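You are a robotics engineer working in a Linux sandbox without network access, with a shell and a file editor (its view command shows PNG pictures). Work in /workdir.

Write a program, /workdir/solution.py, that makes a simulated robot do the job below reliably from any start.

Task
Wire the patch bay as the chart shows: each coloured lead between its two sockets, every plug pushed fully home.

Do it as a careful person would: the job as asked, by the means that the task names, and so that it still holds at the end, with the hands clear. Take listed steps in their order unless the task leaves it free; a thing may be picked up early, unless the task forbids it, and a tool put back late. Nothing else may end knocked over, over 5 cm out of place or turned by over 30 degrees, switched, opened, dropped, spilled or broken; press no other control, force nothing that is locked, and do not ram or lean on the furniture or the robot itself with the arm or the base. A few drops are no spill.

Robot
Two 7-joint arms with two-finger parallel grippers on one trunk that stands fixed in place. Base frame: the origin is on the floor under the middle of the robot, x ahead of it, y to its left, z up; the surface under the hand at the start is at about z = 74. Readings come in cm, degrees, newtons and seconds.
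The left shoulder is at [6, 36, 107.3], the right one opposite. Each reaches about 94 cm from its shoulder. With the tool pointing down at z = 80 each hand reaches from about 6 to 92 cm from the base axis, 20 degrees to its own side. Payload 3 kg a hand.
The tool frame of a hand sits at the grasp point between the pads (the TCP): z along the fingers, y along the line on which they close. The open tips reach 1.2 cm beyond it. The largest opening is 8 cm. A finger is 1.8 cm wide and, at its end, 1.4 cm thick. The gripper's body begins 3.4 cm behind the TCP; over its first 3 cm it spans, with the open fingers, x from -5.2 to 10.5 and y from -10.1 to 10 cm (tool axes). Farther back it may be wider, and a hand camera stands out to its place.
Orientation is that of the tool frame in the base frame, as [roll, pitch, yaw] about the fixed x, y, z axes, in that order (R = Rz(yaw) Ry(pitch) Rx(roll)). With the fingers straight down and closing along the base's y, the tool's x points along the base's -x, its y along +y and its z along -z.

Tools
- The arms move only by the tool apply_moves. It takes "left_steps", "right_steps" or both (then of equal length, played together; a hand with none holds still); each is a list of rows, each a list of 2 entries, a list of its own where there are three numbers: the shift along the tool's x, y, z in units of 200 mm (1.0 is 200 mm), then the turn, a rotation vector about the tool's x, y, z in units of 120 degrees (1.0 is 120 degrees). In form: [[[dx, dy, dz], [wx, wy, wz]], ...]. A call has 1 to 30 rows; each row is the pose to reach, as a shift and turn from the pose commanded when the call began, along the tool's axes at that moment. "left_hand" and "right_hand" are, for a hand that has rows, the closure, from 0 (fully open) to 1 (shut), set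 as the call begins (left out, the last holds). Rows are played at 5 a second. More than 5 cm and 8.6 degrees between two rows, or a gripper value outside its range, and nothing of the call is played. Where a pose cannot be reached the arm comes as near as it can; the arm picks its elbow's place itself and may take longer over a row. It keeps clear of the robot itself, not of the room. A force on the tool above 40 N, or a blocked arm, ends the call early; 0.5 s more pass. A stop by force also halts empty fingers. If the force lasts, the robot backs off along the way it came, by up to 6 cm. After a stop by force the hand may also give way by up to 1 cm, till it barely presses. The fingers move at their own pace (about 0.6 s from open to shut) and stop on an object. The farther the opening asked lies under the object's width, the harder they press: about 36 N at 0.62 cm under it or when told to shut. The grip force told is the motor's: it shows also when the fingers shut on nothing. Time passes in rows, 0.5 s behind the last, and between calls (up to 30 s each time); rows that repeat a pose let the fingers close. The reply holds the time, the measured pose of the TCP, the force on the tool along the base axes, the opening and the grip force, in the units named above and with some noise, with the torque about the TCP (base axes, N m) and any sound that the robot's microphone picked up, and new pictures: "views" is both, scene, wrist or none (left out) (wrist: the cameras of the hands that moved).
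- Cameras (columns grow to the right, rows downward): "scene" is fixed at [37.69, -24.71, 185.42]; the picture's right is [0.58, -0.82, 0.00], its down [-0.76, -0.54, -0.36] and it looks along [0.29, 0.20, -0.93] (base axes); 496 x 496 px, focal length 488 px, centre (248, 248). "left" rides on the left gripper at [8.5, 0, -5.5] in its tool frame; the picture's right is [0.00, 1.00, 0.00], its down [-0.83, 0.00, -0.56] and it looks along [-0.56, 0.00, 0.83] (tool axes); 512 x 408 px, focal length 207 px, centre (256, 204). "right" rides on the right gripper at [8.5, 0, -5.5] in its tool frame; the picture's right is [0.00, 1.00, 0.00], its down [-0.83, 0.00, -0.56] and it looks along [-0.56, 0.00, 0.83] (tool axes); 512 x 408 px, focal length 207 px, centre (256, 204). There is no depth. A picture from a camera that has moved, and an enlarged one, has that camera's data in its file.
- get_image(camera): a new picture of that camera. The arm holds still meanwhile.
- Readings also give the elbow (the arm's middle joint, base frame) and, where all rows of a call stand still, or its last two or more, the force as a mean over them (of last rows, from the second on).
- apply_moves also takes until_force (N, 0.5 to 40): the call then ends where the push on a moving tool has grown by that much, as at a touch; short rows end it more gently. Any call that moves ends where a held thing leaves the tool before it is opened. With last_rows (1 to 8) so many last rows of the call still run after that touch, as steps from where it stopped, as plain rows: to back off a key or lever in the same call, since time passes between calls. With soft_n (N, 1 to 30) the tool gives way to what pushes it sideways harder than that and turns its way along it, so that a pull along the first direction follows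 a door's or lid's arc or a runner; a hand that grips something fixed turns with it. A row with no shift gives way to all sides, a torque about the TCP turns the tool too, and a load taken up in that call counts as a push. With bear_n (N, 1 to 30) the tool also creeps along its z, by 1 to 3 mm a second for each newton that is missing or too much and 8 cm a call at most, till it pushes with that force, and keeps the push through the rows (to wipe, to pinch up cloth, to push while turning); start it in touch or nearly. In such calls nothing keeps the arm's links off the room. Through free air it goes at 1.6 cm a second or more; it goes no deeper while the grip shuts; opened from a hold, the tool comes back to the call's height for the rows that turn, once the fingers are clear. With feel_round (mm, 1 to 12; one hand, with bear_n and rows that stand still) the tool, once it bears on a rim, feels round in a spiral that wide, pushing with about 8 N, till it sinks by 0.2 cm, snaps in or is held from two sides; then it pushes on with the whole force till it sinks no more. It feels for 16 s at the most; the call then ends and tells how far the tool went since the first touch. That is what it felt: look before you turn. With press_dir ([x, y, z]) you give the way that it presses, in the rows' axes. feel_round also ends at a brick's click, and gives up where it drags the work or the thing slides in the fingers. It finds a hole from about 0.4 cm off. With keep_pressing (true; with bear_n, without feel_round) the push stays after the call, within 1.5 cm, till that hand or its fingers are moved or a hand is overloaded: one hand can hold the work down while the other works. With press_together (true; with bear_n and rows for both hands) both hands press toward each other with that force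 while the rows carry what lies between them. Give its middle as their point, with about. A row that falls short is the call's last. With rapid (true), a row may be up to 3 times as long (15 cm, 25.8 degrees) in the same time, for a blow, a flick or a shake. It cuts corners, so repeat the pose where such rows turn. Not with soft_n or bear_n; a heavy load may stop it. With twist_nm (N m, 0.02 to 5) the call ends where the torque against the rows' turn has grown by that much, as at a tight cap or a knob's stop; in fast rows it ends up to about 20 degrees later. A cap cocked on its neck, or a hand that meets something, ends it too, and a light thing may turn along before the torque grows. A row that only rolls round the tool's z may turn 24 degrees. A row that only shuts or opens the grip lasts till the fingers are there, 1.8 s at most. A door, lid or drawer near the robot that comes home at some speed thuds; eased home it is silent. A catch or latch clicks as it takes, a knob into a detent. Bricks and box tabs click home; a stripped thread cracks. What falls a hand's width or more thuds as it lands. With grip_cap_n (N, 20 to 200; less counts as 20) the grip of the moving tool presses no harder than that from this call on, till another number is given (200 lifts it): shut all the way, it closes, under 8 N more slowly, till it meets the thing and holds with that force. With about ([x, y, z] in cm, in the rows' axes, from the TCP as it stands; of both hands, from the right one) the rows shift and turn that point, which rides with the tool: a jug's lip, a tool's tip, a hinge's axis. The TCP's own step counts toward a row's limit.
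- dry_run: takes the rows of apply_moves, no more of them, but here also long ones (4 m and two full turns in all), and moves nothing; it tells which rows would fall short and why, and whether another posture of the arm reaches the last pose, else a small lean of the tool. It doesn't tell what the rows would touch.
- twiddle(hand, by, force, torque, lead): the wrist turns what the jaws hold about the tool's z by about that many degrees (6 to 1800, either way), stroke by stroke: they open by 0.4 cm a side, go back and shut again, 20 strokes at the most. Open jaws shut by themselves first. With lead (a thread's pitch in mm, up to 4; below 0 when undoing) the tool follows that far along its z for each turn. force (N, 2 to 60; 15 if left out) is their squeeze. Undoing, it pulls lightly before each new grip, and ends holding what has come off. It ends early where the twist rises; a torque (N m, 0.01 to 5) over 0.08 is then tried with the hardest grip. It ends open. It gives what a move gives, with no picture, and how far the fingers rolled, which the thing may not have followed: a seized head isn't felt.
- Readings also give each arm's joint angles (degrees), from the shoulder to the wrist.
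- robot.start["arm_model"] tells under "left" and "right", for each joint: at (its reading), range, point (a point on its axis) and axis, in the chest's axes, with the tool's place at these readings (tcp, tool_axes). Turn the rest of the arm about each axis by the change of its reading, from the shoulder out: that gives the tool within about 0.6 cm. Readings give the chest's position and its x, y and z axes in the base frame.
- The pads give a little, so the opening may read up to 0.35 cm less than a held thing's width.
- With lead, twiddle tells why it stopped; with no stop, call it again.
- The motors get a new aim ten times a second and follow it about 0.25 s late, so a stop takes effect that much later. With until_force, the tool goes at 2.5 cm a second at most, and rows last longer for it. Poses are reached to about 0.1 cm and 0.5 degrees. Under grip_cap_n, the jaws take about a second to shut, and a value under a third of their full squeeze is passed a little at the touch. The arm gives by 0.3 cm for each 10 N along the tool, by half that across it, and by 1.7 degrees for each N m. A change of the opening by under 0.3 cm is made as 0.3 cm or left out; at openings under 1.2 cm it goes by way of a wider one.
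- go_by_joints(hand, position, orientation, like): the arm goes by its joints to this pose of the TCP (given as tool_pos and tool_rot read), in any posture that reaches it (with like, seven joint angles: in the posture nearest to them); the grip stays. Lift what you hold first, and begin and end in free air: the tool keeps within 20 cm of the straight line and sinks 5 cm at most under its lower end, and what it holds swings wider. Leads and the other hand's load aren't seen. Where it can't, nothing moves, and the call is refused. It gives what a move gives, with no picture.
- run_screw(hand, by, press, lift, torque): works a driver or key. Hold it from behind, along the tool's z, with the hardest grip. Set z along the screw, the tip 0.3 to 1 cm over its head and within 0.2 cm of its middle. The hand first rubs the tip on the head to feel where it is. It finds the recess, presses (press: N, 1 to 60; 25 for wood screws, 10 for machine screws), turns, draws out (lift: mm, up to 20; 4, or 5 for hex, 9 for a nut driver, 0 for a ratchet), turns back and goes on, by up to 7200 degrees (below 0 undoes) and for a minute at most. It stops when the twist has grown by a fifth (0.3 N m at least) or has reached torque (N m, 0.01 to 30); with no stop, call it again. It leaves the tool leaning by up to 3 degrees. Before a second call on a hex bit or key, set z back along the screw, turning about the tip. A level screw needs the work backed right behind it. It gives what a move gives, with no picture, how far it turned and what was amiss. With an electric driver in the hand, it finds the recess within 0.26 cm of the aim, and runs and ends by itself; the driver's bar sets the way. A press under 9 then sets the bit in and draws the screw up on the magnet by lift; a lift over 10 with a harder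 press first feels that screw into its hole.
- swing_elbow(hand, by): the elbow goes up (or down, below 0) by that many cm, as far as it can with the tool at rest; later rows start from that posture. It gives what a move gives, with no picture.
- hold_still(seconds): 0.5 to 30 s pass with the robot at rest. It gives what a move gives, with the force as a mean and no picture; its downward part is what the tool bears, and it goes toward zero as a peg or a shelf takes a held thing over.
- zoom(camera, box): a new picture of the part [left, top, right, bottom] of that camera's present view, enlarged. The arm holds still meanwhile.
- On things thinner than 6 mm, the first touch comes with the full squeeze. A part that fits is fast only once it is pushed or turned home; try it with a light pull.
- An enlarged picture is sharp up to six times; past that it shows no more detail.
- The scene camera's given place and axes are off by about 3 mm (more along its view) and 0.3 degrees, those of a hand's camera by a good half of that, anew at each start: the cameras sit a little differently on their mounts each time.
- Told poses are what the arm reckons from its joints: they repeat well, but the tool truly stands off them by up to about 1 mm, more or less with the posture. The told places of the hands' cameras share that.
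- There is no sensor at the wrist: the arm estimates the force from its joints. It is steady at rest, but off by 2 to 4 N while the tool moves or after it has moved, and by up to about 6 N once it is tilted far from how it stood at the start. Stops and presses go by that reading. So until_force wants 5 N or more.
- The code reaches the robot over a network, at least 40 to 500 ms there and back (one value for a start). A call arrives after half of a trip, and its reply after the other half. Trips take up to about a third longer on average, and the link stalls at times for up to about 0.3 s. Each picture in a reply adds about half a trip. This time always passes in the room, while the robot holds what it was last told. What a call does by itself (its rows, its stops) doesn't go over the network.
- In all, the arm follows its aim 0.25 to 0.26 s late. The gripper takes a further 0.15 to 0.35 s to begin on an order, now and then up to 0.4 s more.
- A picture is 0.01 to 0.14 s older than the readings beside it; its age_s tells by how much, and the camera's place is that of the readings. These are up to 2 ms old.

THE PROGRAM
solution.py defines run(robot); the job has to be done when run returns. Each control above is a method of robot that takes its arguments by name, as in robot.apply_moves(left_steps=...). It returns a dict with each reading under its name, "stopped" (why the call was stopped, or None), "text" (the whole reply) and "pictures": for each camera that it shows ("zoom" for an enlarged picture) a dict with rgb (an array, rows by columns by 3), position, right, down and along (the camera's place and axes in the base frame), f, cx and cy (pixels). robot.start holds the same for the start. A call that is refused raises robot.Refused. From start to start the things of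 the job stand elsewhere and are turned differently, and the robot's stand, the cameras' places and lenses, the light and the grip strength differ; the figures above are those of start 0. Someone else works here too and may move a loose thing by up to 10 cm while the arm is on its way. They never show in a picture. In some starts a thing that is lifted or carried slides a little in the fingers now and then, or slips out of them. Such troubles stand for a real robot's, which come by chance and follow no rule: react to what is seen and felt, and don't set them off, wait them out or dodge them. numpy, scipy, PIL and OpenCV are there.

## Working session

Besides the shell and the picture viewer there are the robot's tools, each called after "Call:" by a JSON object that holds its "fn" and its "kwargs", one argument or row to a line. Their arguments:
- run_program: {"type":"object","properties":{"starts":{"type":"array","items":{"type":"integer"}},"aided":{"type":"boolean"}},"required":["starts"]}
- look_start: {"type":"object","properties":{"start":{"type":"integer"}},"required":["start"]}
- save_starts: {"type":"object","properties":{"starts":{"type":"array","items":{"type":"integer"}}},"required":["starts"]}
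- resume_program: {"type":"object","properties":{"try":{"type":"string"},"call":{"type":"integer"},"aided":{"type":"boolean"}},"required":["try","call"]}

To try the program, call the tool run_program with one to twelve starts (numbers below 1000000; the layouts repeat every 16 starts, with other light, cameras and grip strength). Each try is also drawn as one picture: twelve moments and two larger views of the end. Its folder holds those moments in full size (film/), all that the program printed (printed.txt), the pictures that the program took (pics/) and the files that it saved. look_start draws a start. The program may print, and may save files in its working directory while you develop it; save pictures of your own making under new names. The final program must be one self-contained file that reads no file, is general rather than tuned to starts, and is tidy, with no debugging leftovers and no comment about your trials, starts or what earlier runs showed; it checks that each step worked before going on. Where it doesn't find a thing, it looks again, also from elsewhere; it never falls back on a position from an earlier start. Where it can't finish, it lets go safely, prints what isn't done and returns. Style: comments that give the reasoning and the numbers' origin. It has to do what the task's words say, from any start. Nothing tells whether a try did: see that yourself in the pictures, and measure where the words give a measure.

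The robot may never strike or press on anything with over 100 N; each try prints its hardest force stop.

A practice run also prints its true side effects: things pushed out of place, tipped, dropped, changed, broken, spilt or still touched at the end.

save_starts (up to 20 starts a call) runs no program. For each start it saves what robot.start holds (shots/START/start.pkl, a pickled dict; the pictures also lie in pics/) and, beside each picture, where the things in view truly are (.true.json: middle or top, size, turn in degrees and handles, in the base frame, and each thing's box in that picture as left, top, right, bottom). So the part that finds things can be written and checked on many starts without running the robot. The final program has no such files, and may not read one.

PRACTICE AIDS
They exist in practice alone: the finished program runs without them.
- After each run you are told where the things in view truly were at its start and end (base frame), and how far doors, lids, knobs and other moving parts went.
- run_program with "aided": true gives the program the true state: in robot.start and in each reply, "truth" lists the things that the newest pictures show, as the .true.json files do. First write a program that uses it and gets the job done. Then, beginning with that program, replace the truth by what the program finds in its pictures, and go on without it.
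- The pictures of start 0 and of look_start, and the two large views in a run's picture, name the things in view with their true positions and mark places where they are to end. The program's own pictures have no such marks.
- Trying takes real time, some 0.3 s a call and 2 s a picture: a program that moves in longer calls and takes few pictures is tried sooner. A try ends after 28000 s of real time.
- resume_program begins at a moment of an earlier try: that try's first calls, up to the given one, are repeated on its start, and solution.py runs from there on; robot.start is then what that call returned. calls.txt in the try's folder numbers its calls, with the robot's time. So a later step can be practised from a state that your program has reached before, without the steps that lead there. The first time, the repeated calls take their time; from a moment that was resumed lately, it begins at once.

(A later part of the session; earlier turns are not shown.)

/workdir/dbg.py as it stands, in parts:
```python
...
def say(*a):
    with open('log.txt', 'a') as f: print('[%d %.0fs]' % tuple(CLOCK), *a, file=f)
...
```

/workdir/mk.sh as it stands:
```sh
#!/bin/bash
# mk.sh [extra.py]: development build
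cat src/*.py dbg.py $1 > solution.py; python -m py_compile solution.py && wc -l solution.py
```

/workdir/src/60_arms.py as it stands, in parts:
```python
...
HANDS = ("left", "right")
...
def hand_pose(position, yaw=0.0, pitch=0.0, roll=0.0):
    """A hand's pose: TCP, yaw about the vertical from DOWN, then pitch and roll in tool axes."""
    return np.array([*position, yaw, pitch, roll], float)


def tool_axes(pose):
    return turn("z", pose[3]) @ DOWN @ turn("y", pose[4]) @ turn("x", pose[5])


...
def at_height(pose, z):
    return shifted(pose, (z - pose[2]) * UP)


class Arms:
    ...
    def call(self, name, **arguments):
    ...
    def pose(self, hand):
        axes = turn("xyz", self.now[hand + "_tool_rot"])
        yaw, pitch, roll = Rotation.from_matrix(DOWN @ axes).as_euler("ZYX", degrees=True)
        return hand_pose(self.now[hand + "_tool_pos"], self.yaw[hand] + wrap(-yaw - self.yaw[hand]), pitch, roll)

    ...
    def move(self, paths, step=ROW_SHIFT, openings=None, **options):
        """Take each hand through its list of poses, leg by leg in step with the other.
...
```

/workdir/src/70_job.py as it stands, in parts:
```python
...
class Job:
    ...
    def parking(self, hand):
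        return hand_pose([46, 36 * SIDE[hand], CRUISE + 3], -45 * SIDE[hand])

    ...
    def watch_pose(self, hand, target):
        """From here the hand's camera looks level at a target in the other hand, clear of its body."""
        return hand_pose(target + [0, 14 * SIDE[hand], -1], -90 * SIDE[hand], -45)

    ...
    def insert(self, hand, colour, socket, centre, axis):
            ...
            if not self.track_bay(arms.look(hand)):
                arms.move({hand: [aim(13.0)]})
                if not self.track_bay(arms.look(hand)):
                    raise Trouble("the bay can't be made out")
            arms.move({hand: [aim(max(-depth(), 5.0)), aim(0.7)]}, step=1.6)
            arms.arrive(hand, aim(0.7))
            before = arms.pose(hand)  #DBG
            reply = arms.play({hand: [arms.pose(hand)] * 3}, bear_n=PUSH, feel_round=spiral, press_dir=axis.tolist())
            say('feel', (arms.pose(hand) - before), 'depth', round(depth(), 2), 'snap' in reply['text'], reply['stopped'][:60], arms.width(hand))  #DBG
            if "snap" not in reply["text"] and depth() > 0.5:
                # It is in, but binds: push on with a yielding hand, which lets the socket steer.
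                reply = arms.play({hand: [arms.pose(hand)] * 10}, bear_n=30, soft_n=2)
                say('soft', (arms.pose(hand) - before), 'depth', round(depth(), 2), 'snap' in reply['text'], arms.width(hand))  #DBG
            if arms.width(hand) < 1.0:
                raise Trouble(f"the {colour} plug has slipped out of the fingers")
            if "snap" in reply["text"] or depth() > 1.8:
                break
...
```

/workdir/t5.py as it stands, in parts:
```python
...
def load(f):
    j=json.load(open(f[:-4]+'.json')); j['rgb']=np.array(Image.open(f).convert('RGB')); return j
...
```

```bash
cd /workdir && cat src/50_plug.py src/60_arms.py; cat tr.sh; ls runs
```

```text
# ---------------------------------------------------------------- the plugs

class PlugGauge:
    """Rates how well a plug of one colour, at many trial poses at once, fits one view."""

    def __init__(self, view, colour, near, edge):
        self.view, self.edge = view, edge       # edge: how far in and out of an outline to compare
        blur = max(0.5 * edge * view.scale(near), 0.5)
        layers = np.dstack([view.paint(colour), 0.6 * view.light, view.tint])
        self.layers = cv2.GaussianBlur(layers, (0, 0), blur)

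    def probe(self, centre, axis, along, across):
        """The layers at places along and across each trial plug, as seen from the camera."""
        side = unit(np.cross(axis, centre - self.view.eye))
        along, across = np.broadcast_arrays(along, across)
        points = (centre[:, None] + along[..., None] * axis[:, None]
                  + across[..., None] * side[:, None])
        return self.view.sample(self.layers, points)

    def strip(self, centre, axis, start, end, across):
        return self.probe(centre, axis, np.linspace(start, end, 6), across).mean(1)

    def side(self, centre, axis, sign, start=-1.3):
        """Fall of the colour across one side of the barrel."""
        inner, outer = (self.strip(centre, axis, start, 1.3, sign * (BARREL_R + d))
                        for d in (-self.edge, self.edge))
        return (inner - outer)[:, 0]

    def end(self, centre, axis, sign):
        """Fall of the colour across the barrel's front (1) or rear (-1) end."""
        # Seen at a slant an end is a half ellipse; the nearer is notched by the pin or boot.
        cosine = sign * (unit(centre - self.view.eye) * axis).sum(1, keepdims=True)
        slant = cosine / np.sqrt(np.maximum(1 - cosine ** 2, 0.05))
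        middle = slant * np.where(slant > 0, BARREL_R, PIN_R if sign > 0 else BOOT_R)
        corner = np.abs(slant) * np.sqrt(BARREL_R ** 2 - 0.5 ** 2)
        outline = BARREL_HALF + np.hstack([corner, middle, corner])
        inner, outer = (self.probe(centre, axis, sign * (outline + d), np.array([-0.5, 0, 0.5]))
                        for d in (-1.3 * self.edge, 1.3 * self.edge))
        return (inner - outer)[..., 0].mean(1)

    def pin(self, centre, axis):
        """Contrast of any kind along the pin's two sides: it mirrors what is around it."""
        steps = [np.linalg.norm((self.strip(centre, axis, 2.3, 4.2, sign * (PIN_R - self.edge))
                                 - self.strip(centre, axis, 2.3, 4.2, sign * (PIN_R + self.edge)))[:, 1:],
                                axis=1) for sign in (-1, 1)]
        return np.tanh(2.5 * np.array(steps)).mean(0)

    def boot(self, centre, axis):
        """How much darker the boot is than the barrel."""
        barrel = self.strip(centre, axis, -1.0, 1.0, 0.0)
        return np.tanh(2.5 * (barrel - self.strip(centre, axis, -2.1, -2.5, 0.0))[:, 1])

    def bare(self, centre, axis):
        """How much less of the colour the pin has than the barrel; a cord has as much."""
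        barrel = self.strip(centre, axis, -1.0, 1.0, 0.0)[:, 0]
        pin = [self.strip(centre, axis, 2.8, 4.0, across)[:, 0] for across in (-0.25, 0.0, 0.25)]
        return barrel - np.max(pin, 0)

    def outline(self, centre, axis):
        return np.array([part(centre, axis, sign) for part in (self.side, self.end) for sign in (1, -1)])

    def whole(self, centre, axis):
        return (self.outline(centre, axis).mean(0) + 0.15 * self.pin(centre, axis)
                + 0.15 * self.boot(centre, axis) + 0.15 * self.bare(centre, axis))

    def verdict(self, centre, axis):
        """Low if any one part of a plug is missing: the geometric mean of all parts."""
        parts = np.vstack([self.outline(centre, axis), self.pin(centre, axis),
                           self.boot(centre, axis), self.bare(centre, axis)])
        self.parts = parts.ravel()  #DBG
        return np.exp(np.log(np.clip(parts, 0.01, 0.7)).mean(0))


def climb(rate, start, steps, rounds=9):
    """Maximum of a function of many rows at once, by a shrinking pattern search."""
    best, steps = np.array(start, float), np.array(steps, float)
    pattern = grid(*[(-1.0, 0.0, 1.0)] * len(best))
    for _ in range(rounds):
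        trials = best + pattern * steps
        best = trials[rate(trials).argmax()]
        steps *= 0.72
    return best


def plug_line(pose):
    """Barrel centres and pin directions of poses: x, y, z, bearing and rise of the pin."""
    rise = np.radians(pose[:, 4:])
    return pose[:, :3], np.cos(rise) * heading(pose[:, 3]) + np.sin(rise) * UP


class Plug:
    def __init__(self, pose, rating):
        self.pose, self.rating = pose, rating
        self.centre, self.axis = (v[0] for v in plug_line(pose[None]))

    def points(self, start=BOOT_END, end=PIN_TIP):
        return self.centre + np.arange(start, end, 0.5)[:, None] * self.axis


def barrel_blobs(view, colour, near):
    """Pixels where a patch thicker than a cord has more of the colour than its surroundings."""
    scale = view.scale(near)
    paint = cv2.GaussianBlur(view.paint(colour), (0, 0), 0.12 * scale)

    def opened(cm):
        size = (int(cm * scale) | 1,) * 2
        return cv2.morphologyEx(paint, cv2.MORPH_OPEN, cv2.getStructuringElement(cv2.MORPH_ELLIPSE, size))

    lump = cv2.GaussianBlur(opened(0.7) - opened(2.8), (0, 0), 0.5 * scale)
    peaks = (lump == cv2.dilate(lump, np.ones((int(2.5 * scale) | 1,) * 2))) & (lump > 0.12)
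    rows, columns = np.nonzero(peaks)
    order = np.argsort(-lump[rows, columns])[:10]
    return np.column_stack([columns, rows])[order]


def find_plugs(view, colour, near, height=TABLE + BARREL_R):
    """Plugs of that colour that lie flat with their axis at that height, the clearest first."""
    gauge = PlugGauge(view, colour, near, 0.22)
    shifts = np.arange(-0.75, 0.8, 0.25)
    plugs = []
    for pixel in barrel_blobs(view, colour, near):
        if view.ray(pixel)[2] > -0.3:
            continue
        x, y, z = view.at_height(pixel, height)
        trials = grid(x + shifts, y + shifts, [z], np.arange(0, 360, 8), [0])
        pose = trials[gauge.whole(*plug_line(trials)).argmax()]
        pose = climb(lambda p: gauge.whole(*plug_line(np.insert(p, [2, 3], [z, 0], 1))),
                     pose[[0, 1, 3]], [0.12, 0.12, 4])
        pose = np.insert(pose, [2, 3], [z, 0])
        line = plug_line(pose[None])
        plug = Plug(pose, gauge.verdict(*line)[0])
        plug.parts = gauge.parts  #DBG
        plugs.append(plug)
    return sorted(plugs, key=lambda plug: -plug.rating)


def fix_plug(wide, close, colour, plug):
    """Full pose of a plug found in the wide view, from that and a close view from elsewhere."""
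    gauges = [PlugGauge(wide, colour, plug.centre, 0.2), PlugGauge(close, colour, plug.centre, 0.15)]

    def rate(poses):
        centre, axis = plug_line(poses)
        sunk = np.maximum(TABLE + 0.5 - centre[:, 2], 0)
        return (sum(gauge.whole(centre, axis) for gauge in gauges)
                - 0.2 * sunk - 0.0005 * np.abs(poses[:, 4]))

    # Its height is open so far: try all along the wide view's line of sight.
    pixel = wide.pixel(plug.centre)
    trials = np.array([[*wide.at_height(pixel, z), plug.pose[3] + swing, rise] for z, swing, rise in
                       grid(np.arange(TABLE + 0.3, TABLE + 9, 0.15), [-10, -5, 0, 5, 10], np.arange(-45, 31, 7.5))])
    pose = climb(rate, trials[rate(trials).argmax()], [0.15, 0.15, 0.15, 3, 5], 11)
    return Plug(pose, gauges[1].verdict(*plug_line(pose[None]))[0])


def outline_points(pieces):
    """Rows (along, across, normal along, normal across) on both halves of straight pieces of outline."""
    rows = []
    for start, end, count in pieces:
        along, across = unit(np.subtract(end, start))
        rows += [[a, sign * c, -across, sign * along] for a, c in np.linspace(start, end, count) for sign in (1, -1)]
    return np.array(rows)


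# What shows of a plug beside the fingers, when they hold its pin and when they hold its barrel.
REAR_OUTLINE = outline_points([((-2.5, 0.28), (-1.8, 0.38), 3), ((-BARREL_HALF, 0.55), (-BARREL_HALF, 0.6), 2),
                               ((-1.35, BARREL_R), (1.35, BARREL_R), 8), ((BARREL_HALF, 0.6), (BARREL_HALF, 0.45), 2)])
FRONT_OUTLINE = outline_points([((0.55, BARREL_R), (1.35, BARREL_R), 4), ((BARREL_HALF, 0.6), (BARREL_HALF, 0.45), 2),
                                ((1.9, PIN_R), (4.2, PIN_R), 8), ((PIN_TIP, 0.15), (PIN_TIP, 0.05), 2)])


def held_plug(view, colour, position, axes, by_pin):
    """Barrel centre, pin direction (both in tool axes) and rating of a plug seen from the side.

    The pads keep it in the plane between them.  A trial pose is the axis' distance from
    the TCP, the barrel's place along that axis, and the angle from tool x toward tool z.
    """
    outline = REAR_OUTLINE if by_pin else FRONT_OUTLINE

    def line(poses):
        angle = np.radians(poses[:, 2:])
        axis = np.cos(angle) * [1, 0, 0] + np.sin(angle) * [0, 0, 1]
        return poses[:, :1] * np.cross(axis, [0, 1, 0]) + poses[:, 1:2] * axis, axis

    def rate(gauge, poses):
        centre, axis = line(poses)
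        inner, outer, beyond = (
            gauge.probe(position + centre @ axes.T, axis @ axes.T, *(outline[:, :2] + out * outline[:, 2:]).T)
            for out in gauge.edge * np.array([-1, 1, 3]))
        # Any step counts alike, or the pin's glint would outweigh its outline; outside all is even.
        step, unevenness = (np.tanh(np.linalg.norm((a - b)[..., 1:], axis=2) / 0.12)
                            for a, b in ((inner, outer), (outer, beyond)))
        barrel = np.abs(outline[:, 0]) <= BARREL_HALF
        # Only the barrel has the colour: elsewhere it is the cord, crossing in front.
        step *= np.where(barrel, 1, 1 - inner[..., 0])
        return (0.7 * (step - 0.7 * unevenness).mean(1) + 0.3 * (inner - outer)[:, barrel, 0].mean(1)
                - 0.002 * np.abs(poses[:, 2] - (0 if by_pin else 90)))

    if by_pin:
        trials = grid(np.arange(-1.0, 1.5, 0.15), np.arange(-5.2, -0.5, 0.15), np.arange(-105, 61, 4))
    else:
        trials = grid(np.arange(-1.2, 1.3, 0.15), np.arange(0.2, 3.2, 0.15), np.arange(45, 136, 3))
    rough, fine = (PlugGauge(view, colour, position, edge) for edge in (0.14, 0.07))
    ratings = np.concatenate([rate(rough, part) for part in np.array_split(trials, 4)])
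    pose = climb(lambda poses: rate(fine, poses), trials[ratings.argmax()], [0.06, 0.06, 1.5])
    centre, axis = line(pose[None])
    say('held', pose, rate(fine, pose[None]))  #DBG
    return centre[0], axis[0], rate(fine, pose[None])[0]


def cord_entry(view, colour, plug, bay):
    """Where the plug's cord runs under the bay, if it seems to."""
    paint = cv2.GaussianBlur(view.paint(colour), (0, 0), 0.7)
    corners = (BAY_HALF + 0.45) * np.array([[-1, -1], [-1, 1], [1, 1], [1, -1], [-1, -1]])
    touches = []
    for start, end in zip(corners, corners[1:]):
        foot = bay.world(np.linspace(start, end, int(np.linalg.norm(end - start) / 0.1)))
        foot[:, 2] = TABLE + 0.2
        # The foot of a face that is turned away is hidden by the bay itself.
        if (view.eye - foot[0]) @ (bay.world((start + end) / 2) - bay.origin) > 0:
            strength = view.sample(paint, foot[None])[0]
            touches += list(foot[(strength > np.percentile(strength, 25) + 0.3) & view.shows(foot)])
    boot = plug.centre + BOOT_END * plug.axis
    touches = sorted((p for p in touches if (p - boot) @ plug.axis < 0 and np.linalg.norm(p - boot) < 22),
                     key=lambda p: np.linalg.norm(p - boot))
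    if not touches:
        return None
    # Of the lead's two halves, this plug's is the one more in line with it.
    entry = min(touches, key=lambda p: np.linalg.norm(p - boot) + 3 * abs(np.cross(p - boot, plug.axis)[2]))
    # It may run along the foot for a while: then it goes under at the far end of that run.
    for point in touches:
        if np.linalg.norm(point - entry) < 0.6 and np.linalg.norm(point - boot) > np.linalg.norm(entry - boot):
            entry = point
    return entry


# ----------------------------------------------------------------- the arms

HANDS = ("left", "right")
SIDE = {"left": 1, "right": -1}
OTHER = {"left": "right", "right": "left"}
DOWN = np.diag([-1.0, 1.0, -1.0])       # fingers down, camera on the robot's side
ROW_SHIFT, ROW_TURN = 4.6, 8.2          # just inside what one row may do
EASY_POSTURE = [0, -10, 0, 125, 0, 65, 0]       # elbow on top, about as the arms start


def hand_pose(position, yaw=0.0, pitch=0.0, roll=0.0):
    """A hand's pose: TCP, yaw about the vertical from DOWN, then pitch and roll in tool axes."""
    return np.array([*position, yaw, pitch, roll], float)


def tool_axes(pose):
    return turn("z", pose[3]) @ DOWN @ turn("y", pose[4]) @ turn("x", pose[5])


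def shifted(pose, shift):
    return pose + np.r_[shift, 0, 0, 0]


def at_height(pose, z):
    return shifted(pose, (z - pose[2]) * UP)


class Arms:
    """Moves the hands through poses in the base frame, and takes their cameras' pictures."""

    def __init__(self, robot):
        self.robot = robot
        self.now = dict(robot.start)
        self.yaw = {hand: 0.0 for hand in HANDS}        # last aim, to count whole turns
        self.camera_error = {hand: np.zeros(6) for hand in HANDS}
        self.first_view = {hand: View(robot.start["pictures"][hand]) for hand in HANDS}
        self.first_pose = {hand: self.pose(hand) for hand in HANDS}
        self.shoulder = {hand: np.array(robot.start["arm_model"][hand]["point"][0]) for hand in HANDS}

    def call(self, name, **arguments):
        try:
            reply = getattr(self.robot, name)(**arguments)
        except self.robot.Refused as refusal:
            raise Trouble(f"{name} was refused: {refusal}") from None
        self.now.update(reply)
        TRACE(self, name, arguments, reply)  #DBG
        return reply

    def pose(self, hand):
        axes = turn("xyz", self.now[hand + "_tool_rot"])
        yaw, pitch, roll = Rotation.from_matrix(DOWN @ axes).as_euler("ZYX", degrees=True)
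        return hand_pose(self.now[hand + "_tool_pos"], self.yaw[hand] + wrap(-yaw - self.yaw[hand]), pitch, roll)

    def width(self, hand):
        return self.now[hand + "_gripper_width"]

    def stretch(self, hand, point):
        """Level distance from the shoulder."""
        return np.linalg.norm((point[:3] - self.shoulder[hand])[:2])

    def yaw_for(self, hand, point, direction):
        """The yaw that lays tool x along a direction, and the degrees of wrist travel left there."""
        # The last joint turns 164 degrees each way from a middle that lies 45 degrees off the arm's bearing.
        middle = bearing(point - self.shoulder[hand]) - 45 * SIDE[hand]
        off = wrap(bearing(direction) - 180 - middle)
        return middle + off, 164 - abs(off)

    def play(self, rows, openings=None, **options):
        """One call of apply_moves with these poses as its rows."""
        arguments = {hand + "_hand": 1 - width / 8 for hand, width in (openings or {}).items()}
        for hand, poses in rows.items():
            start = self.pose(hand)
            back = tool_axes(start).T
            arguments[hand + "_steps"] = [
                [(back @ (pose - start)[:3] / 20).tolist(),
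                 (np.degrees(Rotation.from_matrix(back @ tool_axes(pose)).as_rotvec()) / 120).tolist()]
                for pose in poses]
            self.yaw[hand] = poses[-1][3]
        return self.call("apply_moves", **arguments, **options)

    def move(self, paths, step=ROW_SHIFT, openings=None, **options):
        """Take each hand through its list of poses, leg by leg in step with the other.

        A stop is a Trouble, unless a touch was asked for: then it gives True.
        """
        last = {hand: self.pose(hand) for hand in paths}
        rows = {hand: [] for hand in paths}
        for leg in range(max(map(len, paths.values()))):
            goals = {hand: path[min(leg, len(path) - 1)] for hand, path in paths.items()}
            changes = [goals[hand] - last[hand] for hand in paths]
            count = max(max(np.linalg.norm(d[:3]) / step, (np.hypot(d[3], d[4]) + abs(d[5])) / ROW_TURN)
                        for d in changes)
            for hand in paths:
                rows[hand] += list(np.linspace(last[hand], goals[hand], int(count + 0.97) + 1)[1:])
            last = goals
        # One row at rest lets the arm settle for a picture.  21 rows stay under half a turn.
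        rows = {hand: rows[hand] + [last[hand]] for hand in paths}
        total = len(rows[next(iter(paths))])
        for part in np.array_split(np.arange(total), -(-total // 21)):
            stop = self.play({hand: [rows[hand][i] for i in part] for hand in paths}, openings, **options)["stopped"]
            if stop and "until_force" in options:
                return True
            if stop:
                raise Trouble(stop)
        return False

    def arrive(self, hand, pose):
        """Make sure that the hand is where it was sent."""
        miss = self.pose(hand) - pose
        if np.linalg.norm(miss[:3]) > 0.5 or np.abs(miss[3:]).max() > 2.5:
            raise Trouble(f"the {hand} hand fell short by {np.round(miss, 1)}")

    def twisted(self, hand):
        """Whether the arm has wound itself up: the elbow drifts a little with every swing of the wrist."""
        joints = self.now[hand + "_joint angles"]
        return max(abs(joints[2]), abs(joints[4])) > 50

    def untwist(self, hand):
        self.call("go_by_joints", hand=hand, position=self.now[hand + "_tool_pos"],
                  orientation=self.now[hand + "_tool_rot"], like=EASY_POSTURE)

    def grip(self, hand, width):
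        self.play({hand: [self.pose(hand)]}, {hand: width})

    def look(self, hand, target=None, radius=None):
        """A picture by the hand's camera, enlarged to radius cm around a target if one is given."""
        if target is None:
            picture = self.call("get_image", camera=hand)["pictures"][hand]
        else:
            # The camera rides with the tool, so carry the target back to the first picture's pose.
            pose, first, view = self.pose(hand), self.first_pose[hand], self.first_view[hand]
            point = first[:3] + tool_axes(first) @ tool_axes(pose).T @ (target - pose[:3])
            size = np.array(view.grey.shape[::-1])
            half = size / 2 * np.clip(radius * view.scale(point) / (size[1] / 2), 1 / 6, 0.98)
            middle = np.clip(view.pixel(point), half, size - half)
            box = np.r_[middle - half, middle + half].astype(int).tolist()
            picture = self.call("zoom", camera=hand, box=box)["pictures"]["zoom"]
        return View(picture).corrected(self.camera_error[hand])

#!/bin/bash
# tr.sh run from to
sed -n "$2,$3p" runs/$1/trace.txt | sed -E 's/(left|right) joints allow a turn about the tool.s z of: [^]]*\]( \/)? ?//g; s/, /,/g' | grep -v -E '\] (zoom|get_i) $' | cut -c1-${4:-260}
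002_start4
003_start4
004_start4
005_start4
006_start4
007_start4
008_start4
009_start16
009_start17
009_start18
009_start19
009_start20
009_start21
009_start22
009_start23
009_start24
009_start25
009_start26
009_start27
010_start4
011_start4
012_start4
013_start16
014_start16
014_start21
015_start16
015_start21
016_start16
017_start16
```

View /workdir/start0/pics/000_scene.png

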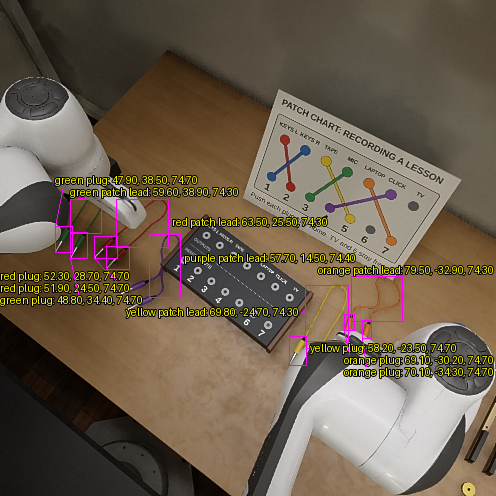

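```bash
cd /workdir && ls runs/015_start16 | head -30; ls runs/015_start16/film; cat runs/015_start16/log.txt | cut -c1-220 | tail -60; cat e21.py
```

```text
c002.pkl
c002_left.jpg
c003.pkl
c003_right.jpg
c005.pkl
c005_left.jpg
c006.pkl
c006_right.jpg
c008.pkl
c008_left.jpg
c009.pkl
c009_right.jpg
c011.pkl
c011_zoom.jpg
c013.pkl
c013_zoom.jpg
c014.pkl
c014_zoom.jpg
c016.pkl
c016_zoom.jpg
c018.pkl
c018_zoom.jpg
c026.pkl
c026_zoom.jpg
c032.pkl
c032_zoom.jpg
c034.pkl
c034_right.jpg
c040.pkl
c040_zoom.jpg
00_0s.png
01_23s.png
02_46s.png
03_71s.png
04_97s.png
05_132s.png
06_181s.png
07_232s.png
08_288s.png
09_362s.png
10_454s.png
11_554s.png
[189 362s] held [-0.13  1.31 90.  ] [0.75]
[191 365s] bay [63.09 -3.09 78.93 -3.26  0.38  0.04] 16
[193 372s] feel [ 0.06  0.07 -3.87 -0.3   0.    0.4 ] depth 3.19 True stopped in row 3 (left hand): it sank and bears again, or is 1.31
[195 375s] ===== blue (-1, 1)
[199 384s] found right [([68.9, -45.6, 74.7, 148.7, 0.0], 0.7), ([71.0, -42.0, 74.7, 148.7, 0.0], 0.7)]
[199 384s] costs [(60.2, 'left'), (60.0, 'left'), (5.2, 'right'), (5.4, 'right')]
[201 386s] fixed [ 68.97 -45.65  74.67 148.52  -2.23] 0.7
[203 390s] grip [ 66.41 -44.08  75.32 -31.48   0.     0.  ] 1.24 touched False 75.34
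[204 391s] width 0.52
[204 391s] spot [38.    9.36 74.  ]
[204 391s] entry None
[208 403s] held [ 0.53 -3.04 -1.15] [0.64]
[211 411s] took 1.29 [0.2, -1.1, -1.1] [-2.0, 2.5, -2.0]
[214 416s] held [-0.69  1.08 96.93] [0.71]
[216 418s] bay [63.07 -3.09 78.96 -3.29  0.23 -0.02] 18
[218 425s] feel [ 0.12  0.01 -3.82 -0.6   1.7   0.2 ] depth 3.14 True stopped in row 3 (left hand): it sank and bears again, or is 1.29
[220 428s] ===== blue (1, 2)
[224 436s] found right [([42.0, 9.4, 74.7, 149.1, 0.0], 0.7)]
[224 436s] costs [(7.5, 'left'), (6.0, 'right')]
[226 439s] fixed [ 41.9    9.26  75.03 145.86  -8.16] 0.69995487
[228 443s] grip [ 39.35  10.99  75.35 -34.14  -8.16   0.  ] 1.65 touched False 75.37
[229 444s] width 0.49
[231 447s] held [ 0.81 -3.08 -1.32] [0.64]
[234 455s] took 1.27 [1.1, -0.3, 0.6] [-2.2, 3.3, -0.8]
[237 460s] held [-0.62  1.18 95.25] [0.71]
[239 463s] bay [63.08 -3.12 78.88 -3.27  0.21  0.08] 15
[241 470s] feel [ 0.11 -0.07 -3.79  0.1   2.1  -0.5 ] depth 3.04 True stopped in row 3 (left hand): it sank and bears again, or is 1.27
[243 473s] ===== green (-1, 3)
[247 482s] found left []
[249 484s] found left []
[251 486s] found left []
[253 488s] found left []
[255 490s] found right []
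[257 493s] found right []
[259 496s] found right []
[261 498s] found right []
[263 500s] found right []
[263 500s] TROUBLE no loose green plug was found
[263 500s] ===== green (-1, 3)
[265 503s] found left []
[267 504s] found left []
[269 506s] found left []
[271 508s] found left []
[273 512s] found right []
[275 514s] found right []
[277 516s] found right []
[279 518s] found right []
[281 520s] found right []
[281 520s] TROUBLE no loose green plug was found
[281 520s] ===== green (-1, 3)
[283 523s] found left []
[285 524s] found left []
[287 526s] found left []
[289 528s] found left []
[291 532s] found right []
[293 534s] found right []
[295 536s] found right []
[297 539s] found right []
[299 541s] found right []
[299 541s] TROUBLE no loose green plug was found
def run(robot):
    job = revive(robot, '015_start16'); arms = job.arms
    p = arms.pose('left')
    arms.move({'right': [hand_pose([42, -6, 98], 40, -50), hand_pose([42, -6, 90], 40, -50)]}, openings={'right': 8})
    arms.grip('left', 2.5)
    low = shifted(p, 3.5 * UP); low[4] = 0
    def snap(): arms.look('right', p[:3] + [-5, 0, 8], 15)
    for name, yaw, back in TESTS:
        q = low + [back, 0, 0, yaw, 0, 0]
        arms.move({'left': [low, q]}, step=2.0); snap()
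        t = arms.move({'left': [at_height(q, 97)]}, step=0.5, until_force=6); snap()
        say(name, t, arms.pose('left'), arms.now['left_force'], arms.now['left_moment'])
        if not t: break
        arms.move({'left': [q]}, step=2.0)
TESTS = [('plain', 0, 0), ('wrong', -35, 0), ('back', 0, 5), ('right', 35, 0)]
```

View /workdir/runs/015_start16/film/10_454s.png

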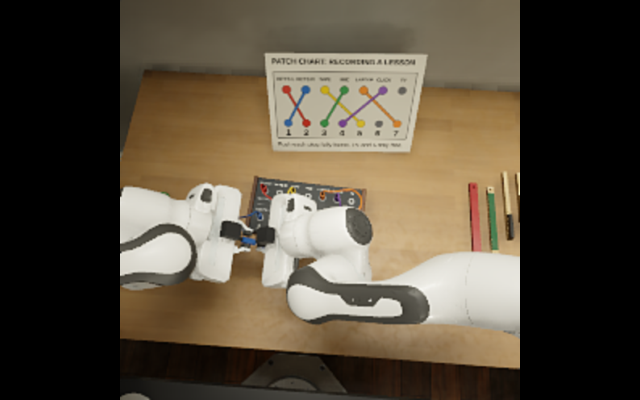

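```bash
cd /workdir && ls runs/017_start16 runs/015_start16/*.jpg | tail -70 | tr '\n' ' '; cat runs/017_start16/log.txt; cat mont.py
```

```text
runs/015_start16/c170_right.jpg runs/015_start16/c176_zoom.jpg runs/015_start16/c178_zoom.jpg runs/015_start16/c183_zoom.jpg runs/015_start16/c189_zoom.jpg runs/015_start16/c191_left.jpg runs/015_start16/c199_zoom.jpg runs/015_start16/c201_zoom.jpg runs/015_start16/c208_zoom.jpg runs/015_start16/c214_zoom.jpg runs/015_start16/c216_left.jpg runs/015_start16/c224_zoom.jpg runs/015_start16/c226_zoom.jpg runs/015_start16/c231_zoom.jpg runs/015_start16/c237_zoom.jpg runs/015_start16/c239_left.jpg runs/015_start16/c247_zoom.jpg runs/015_start16/c249_zoom.jpg runs/015_start16/c251_zoom.jpg runs/015_start16/c253_zoom.jpg runs/015_start16/c255_zoom.jpg runs/015_start16/c257_zoom.jpg runs/015_start16/c259_zoom.jpg runs/015_start16/c261_zoom.jpg runs/015_start16/c263_zoom.jpg runs/015_start16/c265_zoom.jpg runs/015_start16/c267_zoom.jpg runs/015_start16/c269_zoom.jpg runs/015_start16/c271_zoom.jpg runs/015_start16/c273_zoom.jpg runs/015_start16/c275_zoom.jpg runs/015_start16/c277_zoom.jpg runs/015_start16/c279_zoom.jpg runs/015_start16/c281_zoom.jpg runs/015_start16/c283_zoom.jpg runs/015_start16/c285_zoom.jpg runs/015_start16/c287_zoom.jpg runs/015_start16/c289_zoom.jpg runs/015_start16/c291_zoom.jpg runs/015_start16/c293_zoom.jpg runs/015_start16/c295_zoom.jpg runs/015_start16/c297_zoom.jpg runs/015_start16/c299_zoom.jpg runs/015_start16/c301_zoom.jpg runs/015_start16/c303_zoom.jpg runs/015_start16/c305_zoom.jpg runs/015_start16/c307_zoom.jpg runs/015_start16/c309_zoom.jpg  runs/017_start16: c004.pkl c004_zoom.jpg c006.pkl c006_zoom.jpg c009.pkl c009_zoom.jpg c011.pkl c011_zoom.jpg c014.pkl c014_zoom.jpg c017.pkl c017_zoom.jpg calls.txt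 film film.png log.txt pics printed.txt solution.py trace.txt [6 480s] plain True [68.38  4.8  89.05 -3.2  -0.4  -0.2 ] [2.0, -0.2, -4.4] [0.04, -0.34, 0.06]
[11 486s] wrong True [ 68.3    4.73  88.56 -38.    -0.6   -0.5 ] [0.7, -0.9, -2.1] [0.1, -0.16, 0.02]
[17 496s] back False [73.3   4.74 97.01 -3.3   0.   -0.2 ] [0.9, 0.9, 0.2] [-0.03, -0.03, -0.06]
import sys
from PIL import Image
# mont.py out cols size files...
out,cols,size=sys.argv[1],int(sys.argv[2]),int(sys.argv[3]); fs=sys.argv[4:]
from PIL import ImageDraw
rows=(len(fs)+cols-1)//cols
ims=[]
for f in fs:
    im=Image.open(f).convert('RGB'); s=size/max(im.size); ims.append(im.resize((int(im.width*s),int(im.height*s)),Image.LANCZOS))
H=max(i.height for i in ims)
M=Image.new('RGB',(cols*size,rows*H))
for i,(f,im) in enumerate(zip(fs,ims)):
    ImageDraw.Draw(im).text((3,3),f.split('/')[-1],fill=(255,255,0))
    M.paste(im,((i%cols)*size,(i//cols)*H))
M.save(out)
```

```bash
cd /workdir && python mont.py v/a.png 3 500 runs/017_start16/c0*_zoom.jpg
```

```text
(no output)
```

View /workdir/v/a.png

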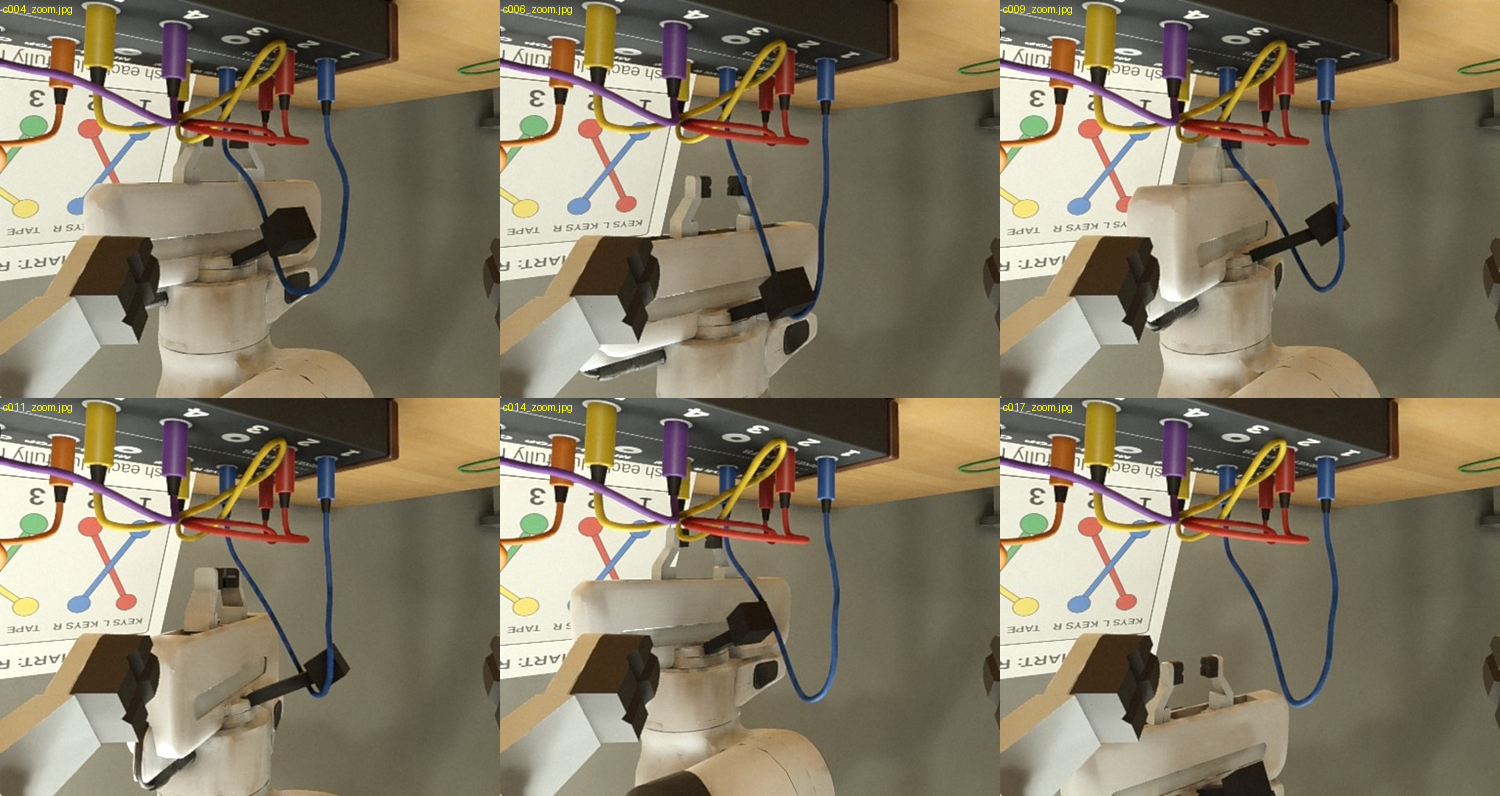

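```bash
cd /workdir && for r in 015_start16 015_start21; do echo $r; python - <<EOF
import re
for l in open('runs/$r/trace.txt'):
    m=re.findall(r'\| (\w) \[([^\]]*)\] w([\d.]+) F\[[^\]]*\] J\[([^\]]*)\]',l)
    for h,p,w,j in m:
        p=[float(x) for x in p.split(',')]; j=[int(x) for x in j.split(',')]
        if abs(p[4]+45)<0.6 and abs(float(w)-5)<0.3 and abs(p[2]-94.4)<0.3: print(l[:14],h,p[:3],j)
        if 'go_by' in l: print(l[:14],'GO',h,p[:4],j)
EOF
done; grep -n "short" runs/015_start*/trace.txt | cut -c1-300 | head
```

```text
015_start16
[25 40.2s] app r [43.2, -16.9, 94.4] [38, -10, -23, 155, 67, 43, -129]
[46 81.2s] app r [50.2, -21.2, 94.6] [0, 0, 7, 143, 63, 52, -131]
[61 118.3s] go GO l [46.1, 36.0, 101.0, -44.9] [32, -25, -32, 150, -16, 52, -32]
[71 137.3s] ap l [43.2, 7.0, 94.6] [113, -40, -87, 156, 14, 8, -84]
[86 167.4s] go GO r [46.0, -36.1, 101.0, 45.0] [32, -25, -32, 150, -16, 52, -32]
[94 181.2s] ap l [50.0, 10.7, 94.5] [113, -47, -96, 146, -9, 17, -72]
[117 228.0s] a l [43.2, -1.1, 94.4] [73, 4, -32, 140, 85, 34, -122]
[138 265.4s] a r [49.6, -25.4, 94.5] [70, -4, -69, 145, 56, 52, -131]
[161 311.0s] a r [43.3, -8.9, 94.4] [13, -5, 15, 150, 78, 41, -127]
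[182 349.4s] a l [50.7, 21.0, 94.4] [35, 1, -28, 142, 63, 52, -131]
[197 381.3s] g GO r [46.0, -35.9, 101.0, 45.1] [32, -24, -32, 150, -16, 53, -33]
[207 402.7s] a l [43.2, 23.3, 94.4] [0, -11, 4, 156, 63, 53, -134]
[222 433.8s] g GO l [46.0, 35.9, 101.1, -45.1] [32, -25, -32, 150, -16, 52, -32]
[230 447.1s] a l [51.0, 21.1, 94.4] [97, -37, -91, 147, 16, 29, -100]
[245 478.9s] g GO r [45.9, -36.0, 101.0, 45.2] [32, -25, -32, 150, -16, 52, -32]
015_start21
[24 42.5s] app r [45.2, -14.3, 94.4] [36, -6, -18, 150, 70, 44, -128]
[45 84.0s] app l [54.2, 16.2, 94.4] [16, 7, -4, 135, 65, 50, -127]
[60 119.5s] go GO r [46.0, -36.0, 101.0, 45.1] [32, -25, -32, 150, -16, 52, -33]
[70 140.4s] ap r [45.2, -22.3, 94.4] [82, -42, -82, 158, 7, 28, -94]
[85 175.5s] go GO l [46.1, 36.0, 101.0, -44.7] [32, -24, -32, 150, -16, 53, -32]
[93 190.8s] ap l [54.7, 1.8, 94.5] [74, 20, -48, 125, 83, 53, -122]
[105 215.4s] a r [54.8, -26.1, 94.4] [62, 15, -66, 134, 67, 67, -136]
[121 256.1s] g GO l [46.0, 36.0, 101.0, -45.2] [32, -25, -32, 150, -16, 52, -32]
[130 276.2s] a l [45.3, 1.5, 94.4] [129, -38, -95, 148, 19, 6, -83]
[147 311.8s] g GO l [46.2, 36.0, 100.9, -45.1] [32, -24, -32, 150, -16, 52, -33]
[157 332.6s] a r [45.3, -26.5, 94.4] [77, -52, -87, 157, -12, 34, -84]
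[172 369.0s] g GO l [46.0, 36.0, 101.0, -44.9] [32, -24, -32, 150, -16, 52, -32]
[180 385.4s] a r [54.9, -22.0, 94.2] [57, 11, -54, 134, 67, 61, -133]
[203 435.9s] a l [47.3, -6.4, 94.5] [3, 16, 41, 129, 73, 24, -115]
[218 474.6s] a r [47.2, -34.6, 94.4] [71, -52, -89, 149, -12, 45, -92]
runs/015_start21/trace.txt:138:[138 292.7s] apply | l [48.5, -10.1, 98.9, 0.8, 0.0, 0.2] w1.30 F[1, 1, 1] J[164, -64, -92, 102, -65, 83, 84] | r [44.2, -30.5, 97.8, 73.4, -28.3, 0.3] w4.94 F[-2, 1, 0] J[55, -41, -62, 162, -15, 33, -64] left hand out of reach, approached as far as the arm can: row 4 
runs/015_start21/trace.txt:140:[140 294.0s] apply | l [48.7, -10.1, 99.0, 1.3, 0.0, 0.3] w1.30 F[-1, 0, 0] J[164, -64, -92, 102, -65, 83, 85] left hand out of reach, approached as far as the arm can: row 1 (row 1: joint 1 at its end (1 is at the shoulder); short by 1.3 cm and 0.0 degrees) / left joi
runs/015_start21/trace.txt:216:[216 467.7s] apply | l [55.7, -23.8, 107.0, 36.5, -2.8, 0.1] w0.50 F[-1, -1, 0] J[-116, -65, 125, 26, 46, 98, 79] left hand out of reach, approached as far as the arm can: row 6 (row 6: the arm is stretched; short by 1.3 cm and 0.0 degrees) / left joints allow a turn a
```

```bash
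cd /workdir && ./tr.sh 015_start21 125 160 330; python -c "
import pickle
s=pickle.load(open('shots/0/start.pkl','rb'))
print(s['arm_model']['left'])"
```

```text
[126 264.2s] apply | r [48.3,-26.3,78.3,-15.1,-0.1,0.1] w2.14 F[0,-1,2] J[30,20,-14,148,19,14,14] 
[127 266.3s] apply | r [48.3,-26.1,75.4,-15.1,-0.1,0.1] w2.14 F[0,0,2] J[27,25,-9,146,22,10,12] 
[128 267.8s] apply | r [48.3,-26.1,75.4,-15.1,-0.1,0.1] w0.53 F[0,0,2] J[27,25,-9,146,22,10,12] 
[129 271.5s] apply | r [48.3,-26.4,120.1,-15.2,0.2,-0.1] w0.53 F[0,1,0] J[35,-24,-18,123,-7,80,35] 
[130 276.2s] apply | l [45.3,1.5,94.4,-90.2,-45.2,-0.5] w4.94 F[1,1,0] J[129,-38,-95,148,19,6,-83] | r [43.1,-12.4,97.0,0.1,0.0,-0.0] w0.53 F[0,1,0] J[41,-10,-8,146,-2,44,34] 
[132 280.4s] apply | l [43.0,-7.6,107.6,-90.3,-48.4,0.1] w2.05 F[2,1,0] J[125,-29,-76,139,24,14,-70] | r [43.1,-14.4,96.9,89.6,-48.4,-0.3] w0.53 F[-2,-1,-1] J[92,-50,-82,160,-6,18,-76] 
[133 283.3s] apply | l [43.1,-10.8,99.3,-89.8,-48.4,0.1] w2.05 F[3,2,0] J[150,-35,-98,137,24,2,-75] 
[134 284.6s] apply | l [43.1,-10.8,99.3,-89.8,-48.4,0.1] w1.30 F[3,1,1] J[150,-35,-98,137,24,2,-75] 
[135 286.3s] apply | r [43.1,-14.4,96.9,89.6,-48.5,-0.2] w4.94 F[-1,-1,-1] J[92,-50,-82,160,-6,18,-76] 
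[136 290.6s] apply | l [43.1,-9.4,100.0,0.2,-0.2,-0.2] w1.30 F[0,1,0] J[164,-34,-104,113,-38,63,76] | r [43.1,-23.3,95.8,90.0,-44.9,0.0] w4.94 F[0,-1,0] J[76,-51,-81,161,-10,31,-81] 
[138 292.7s] apply | l [48.5,-10.1,98.9,0.8,0.0,0.2] w1.30 F[1,1,1] J[164,-64,-92,102,-65,83,84] | r [44.2,-30.5,97.8,73.4,-28.3,0.3] w4.94 F[-2,1,0] J[55,-41,-62,162,-15,33,-64] left hand out of reach,approached as far as the arm can: row 4 (row 4: joint 1 at its end (1 is at the shoulder); short by 2.5 cm and 0.0 degrees) / le
[140 294.0s] apply | l [48.7,-10.1,99.0,1.3,0.0,0.3] w1.30 F[-1,0,0] J[164,-64,-92,102,-65,83,85] left hand out of reach,approached as far as the arm can: row 1 (row 1: joint 1 at its end (1 is at the shoulder); short by 1.3 cm and 0.0 degrees) / left joints allow a turn about the tool's z of: [2
[141 297.3s] apply | r [43.5,-48.8,102.3,-0.1,0.3,0.1] w4.94 F[0,2,0] J[16,-27,-34,149,-18,56,-4] 
[142 299.8s] apply | l [42.0,-4.0,83.6,0.0,40.0,-0.2] w1.30 F[0,1,0] J[159,-85,-101,101,-48,88,74] 
[143 302.7s] apply | l [42.0,-4.1,78.7,0.0,40.1,-0.2] w1.30 F[-1,1,0] J[161,-85,-107,100,-48,83,71] 
[144 304.2s] apply | l [42.0,-4.1,78.7,0.0,40.1,-0.2] w5.00 F[-1,1,0] J[161,-85,-107,100,-48,83,71] 
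[145 306.6s] apply | l [42.0,-4.0,96.0,0.4,0.0,0.2] w5.00 F[0,1,1] J[150,-60,-89,123,-64,75,89] 
[146 309.2s] apply | l [46.1,36.0,100.9,-45.1,-0.2,0.2] w5.00 F[0,-1,-1] J[85,-82,-69,144,-68,96,6] 
[147 311.8s] go_by | l [46.2,36.0,100.9,-45.1,-0.2,-0.1] w5.00 F[0,0,0] J[32,-24,-32,150,-16,52,-33] 
[148 314.1s] apply | l [40.9,5.9,96.1,0.0,0.1,0.1] w2.10 F[0,0,1] J[43,-5,-2,143,0,42,41] 
[150 317.0s] apply | l [36.8,-3.4,85.8,4.0,0.1,0.2] w2.10 F[-1,1,1] J[50,14,2,138,0,29,56] 
[152 319.5s] apply | l [35.5,-3.5,78.3,3.5,0.1,0.1] w2.10 F[0,-1,1] J[51,24,2,137,-2,19,58] 
[153 321.6s] apply | l [35.5,-3.4,75.3,4.0,0.1,-0.5] w2.10 F[1,0,0] J[52,29,1,136,-2,16,59] 
[154 322.9s] apply | l [35.5,-3.4,75.3,4.0,0.1,-0.5] w0.52 F[2,0,0] J[52,29,1,136,-2,16,59] 
[155 326.6s] apply | l [35.2,-3.1,120.1,4.0,-0.1,0.5] w0.52 F[-1,0,0] J[49,-14,4,114,1,79,56] 
[156 329.7s] apply | l [32.5,-11.0,119.9,-0.2,-0.2,-0.3] w0.52 F[0,1,0] J[52,-4,9,104,0,80,60] | r [45.0,-41.7,95.6,76.4,-38.2,0.4] w4.94 F[-1,0,0] J[53,-50,-81,155,-16,42,-84] 
[157 332.6s] apply | l [43.0,-12.4,97.0,-0.1,0.2,0.1] w0.52 F[-1,1,0] J[50,17,2,112,-1,52,53] | r [45.3,-26.5,94.4,89.5,-44.9,-0.5] w4.94 F[-2,-1,-1] J[77,-52,-87,157,-12,34,-84] 
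[159 336.7s] apply | l [43.0,-10.4,97.0,-89.5,-44.7,0.1] w0.52 F[0,-1,0] J[-21,27,74,134,47,6,-91] | r [43.0,-16.6,108.0,89.9,-44.7,0.1] w2.05 F[-2,-2,0] J[75,-53,-59,155,-4,38,-66] 
[160 339.6s] apply | r [43.1,-13.7,99.5,90.4,-44.8,0.1] w2.05 F[-4,-2,0] J[88,-46,-74,159,-2,23,-73] 
{'at': [15.68, -7.8, 4.94, 123.52, 0.89, 64.19, 20.44], 'range': [[-164.0, 164.0], [-99.0, 99.0], [-164.0, 164.0], [6.0, 174.0], [-164.0, 164.0], [-33.0, 179.0], [-209.0, 119.0]], 'point': [[6.0, 36.0, 0.0], [6.0, 36.0, 0.0], [1.87, 37.16, 31.31], [9.52, 34.27, 32.42], [45.3, 20.96, 23.17], [45.3, 20.96, 23.17], [53.56, 17.9, 12.48]], 'axis': [[0.0, 0.0, -1.0], [0.2703, 0.9628, 0.0], [0.1306, -0.0367, -0.9908], [0.3513, 0.9362, 0.0117], [-0.8451, 0.3117, 0.4344], [0.345, 0.9386, -0.0023], [-0.0002, 0.0026, 1.0]], 'slides': [False, False, False, False, False, False, False], 'tcp': [53.56, 17.87, 2.48], 'tool_axes': [[-1.0, -0.0045, -0.0002], [-0.0045, 1.0, -0.0026], [0.0002, -0.0026, -1.0]]}
```

```bash
cd /workdir && cat > e22.py <<'EOF'
def run(robot):
    job = Job(robot); arms = job.arms
    arms.move({h: [job.parking(h)] for h in HANDS})
    arms.move({'right': [hand_pose([35, -55, 101])]})
    taker = 'left'; s = 1
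    def J(tag): say(tag, arms.pose(taker).round(0), np.round(arms.now[taker + '_joint angles']).astype(int))
    for x, y, mx, my in CASES:
        ready = hand_pose([46, 40 * s, 101], -90 * s, -45)
        rot = Rotation.from_matrix(tool_axes(ready)).as_euler('xyz', degrees=True)
        say('=====', x, y, mx, my)
        try:
            arms.yaw[taker] = ready[3]
            arms.call('go_by_joints', hand=taker, position=ready[:3].tolist(), orientation=rot.tolist(), like=[-20, -10, 0, 150, 60, 60, -140]); J('ready')
            stage = hand_pose([x, y, 97]); watch = job.watch_pose(taker, stage[:3] + [2.2, 0, -1.6])
            arms.move({taker: [watch]}); J('watch')
            t = lambda dy, z: hand_pose([x, y + dy * s, z], -90 * s, -47)
            arms.move({taker: [at_height(watch, 108), t(4.8, 107.6), t(1.6, 99.3)]}); J('take')
            arms.move({taker: [hand_pose([x, y + 3 * s, 100])]}); J('upright')
            arms.move({taker: [hand_pose([mx, my, 96]), hand_pose([mx, my, 86])]}); J('socket')
            arms.move({taker: [hand_pose([mx + 5, my, 96]), job.parking(taker)]}); J('park')
        except Trouble as e:
            say('TROUBLE', e)
CASES = [(43, -12.4, 60, -10), (41, 0, 57, -14), (41, 12, 57, 14), (50, -8, 69, -8), (53, 8, 76, 8), (47, 6, 66, 10)]
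EOF
sed -i "s/reply\['stopped'\]\[:60\]/str(reply['stopped'])[:60]/" src/70_job.py; ./mk.sh e22.py
```

```text
1336 solution.py
```

Call:
{"fn": "run_program", "kwargs": {
  "starts": [4]
}}

```text
start 4: the program ran to its end; ended at 104 s after 38 calls; force stops 0; side effects: none; picture: runs/018_start4/film.png
truly, at the start (base frame, cm): red patch lead middle [54.7, 24.7, 74.5]; red plug middle [43.2, 23.1, 74.7], turned 109.0 degrees; red plug middle [44.7, 19.2, 74.7], turned -60.0 degrees; blue patch lead middle [76.1, -48.2, 74.3]; blue plug middle [66.2, -42.4, 74.7], turned 49.0 degrees; blue plug middle [64.5, -46.3, 74.7], turned 62.0 degrees; yellow patch lead middle [58.4, -16.8, 74.3]; yellow plug middle [48.2, -11.0, 74.7], turned -106.0 degrees; yellow plug middle [46.9, -15.0, 74.7], turned 69.0 degrees; green patch lead middle [77.7, 37.2, 74.3]; green plug middle [66.0, 37.8, 74.7], turned 75.0 degrees; green plug middle [66.6, 33.7, 74.7], turned -71.0 degrees; orange patch lead middle [63.8, -21.8, 74.4]; orange plug middle [52.5, -23.4, 74.7], turned -155.0 degrees; orange plug middle [53.1, -26.8, 74.7], turned -73.0 degrees; purple patch lead middle [66.8, 23.9, 74.3]
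truly, at the end (base frame, cm): red patch lead middle [54.7, 24.7, 74.5]; red plug middle [43.2, 23.1, 74.7], turned 109.0 degrees; red plug middle [44.7, 19.2, 74.7], turned -60.0 degrees; blue patch lead middle [76.1, -48.2, 74.3]; blue plug middle [66.2, -42.4, 74.7], turned 49.0 degrees; blue plug middle [64.5, -46.3, 74.7], turned 62.0 degrees; yellow patch lead middle [58.4, -16.8, 74.3]; yellow plug middle [48.2, -11.0, 74.7], turned -106.0 degrees; yellow plug middle [46.9, -15.0, 74.7], turned 69.0 degrees; green patch lead middle [77.7, 37.2, 74.3]; green plug middle [66.0, 37.8, 74.7], turned 75.0 degrees; green plug middle [66.6, 33.7, 74.7], turned -71.0 degrees; orange patch lead middle [63.8, -21.8, 74.4]; orange plug middle [52.5, -23.4, 74.7], turned -155.0 degrees; orange plug middle [53.1, -26.8, 74.7], turned -73.0 degrees; purple patch lead middle [66.8, 23.9, 74.3]
```

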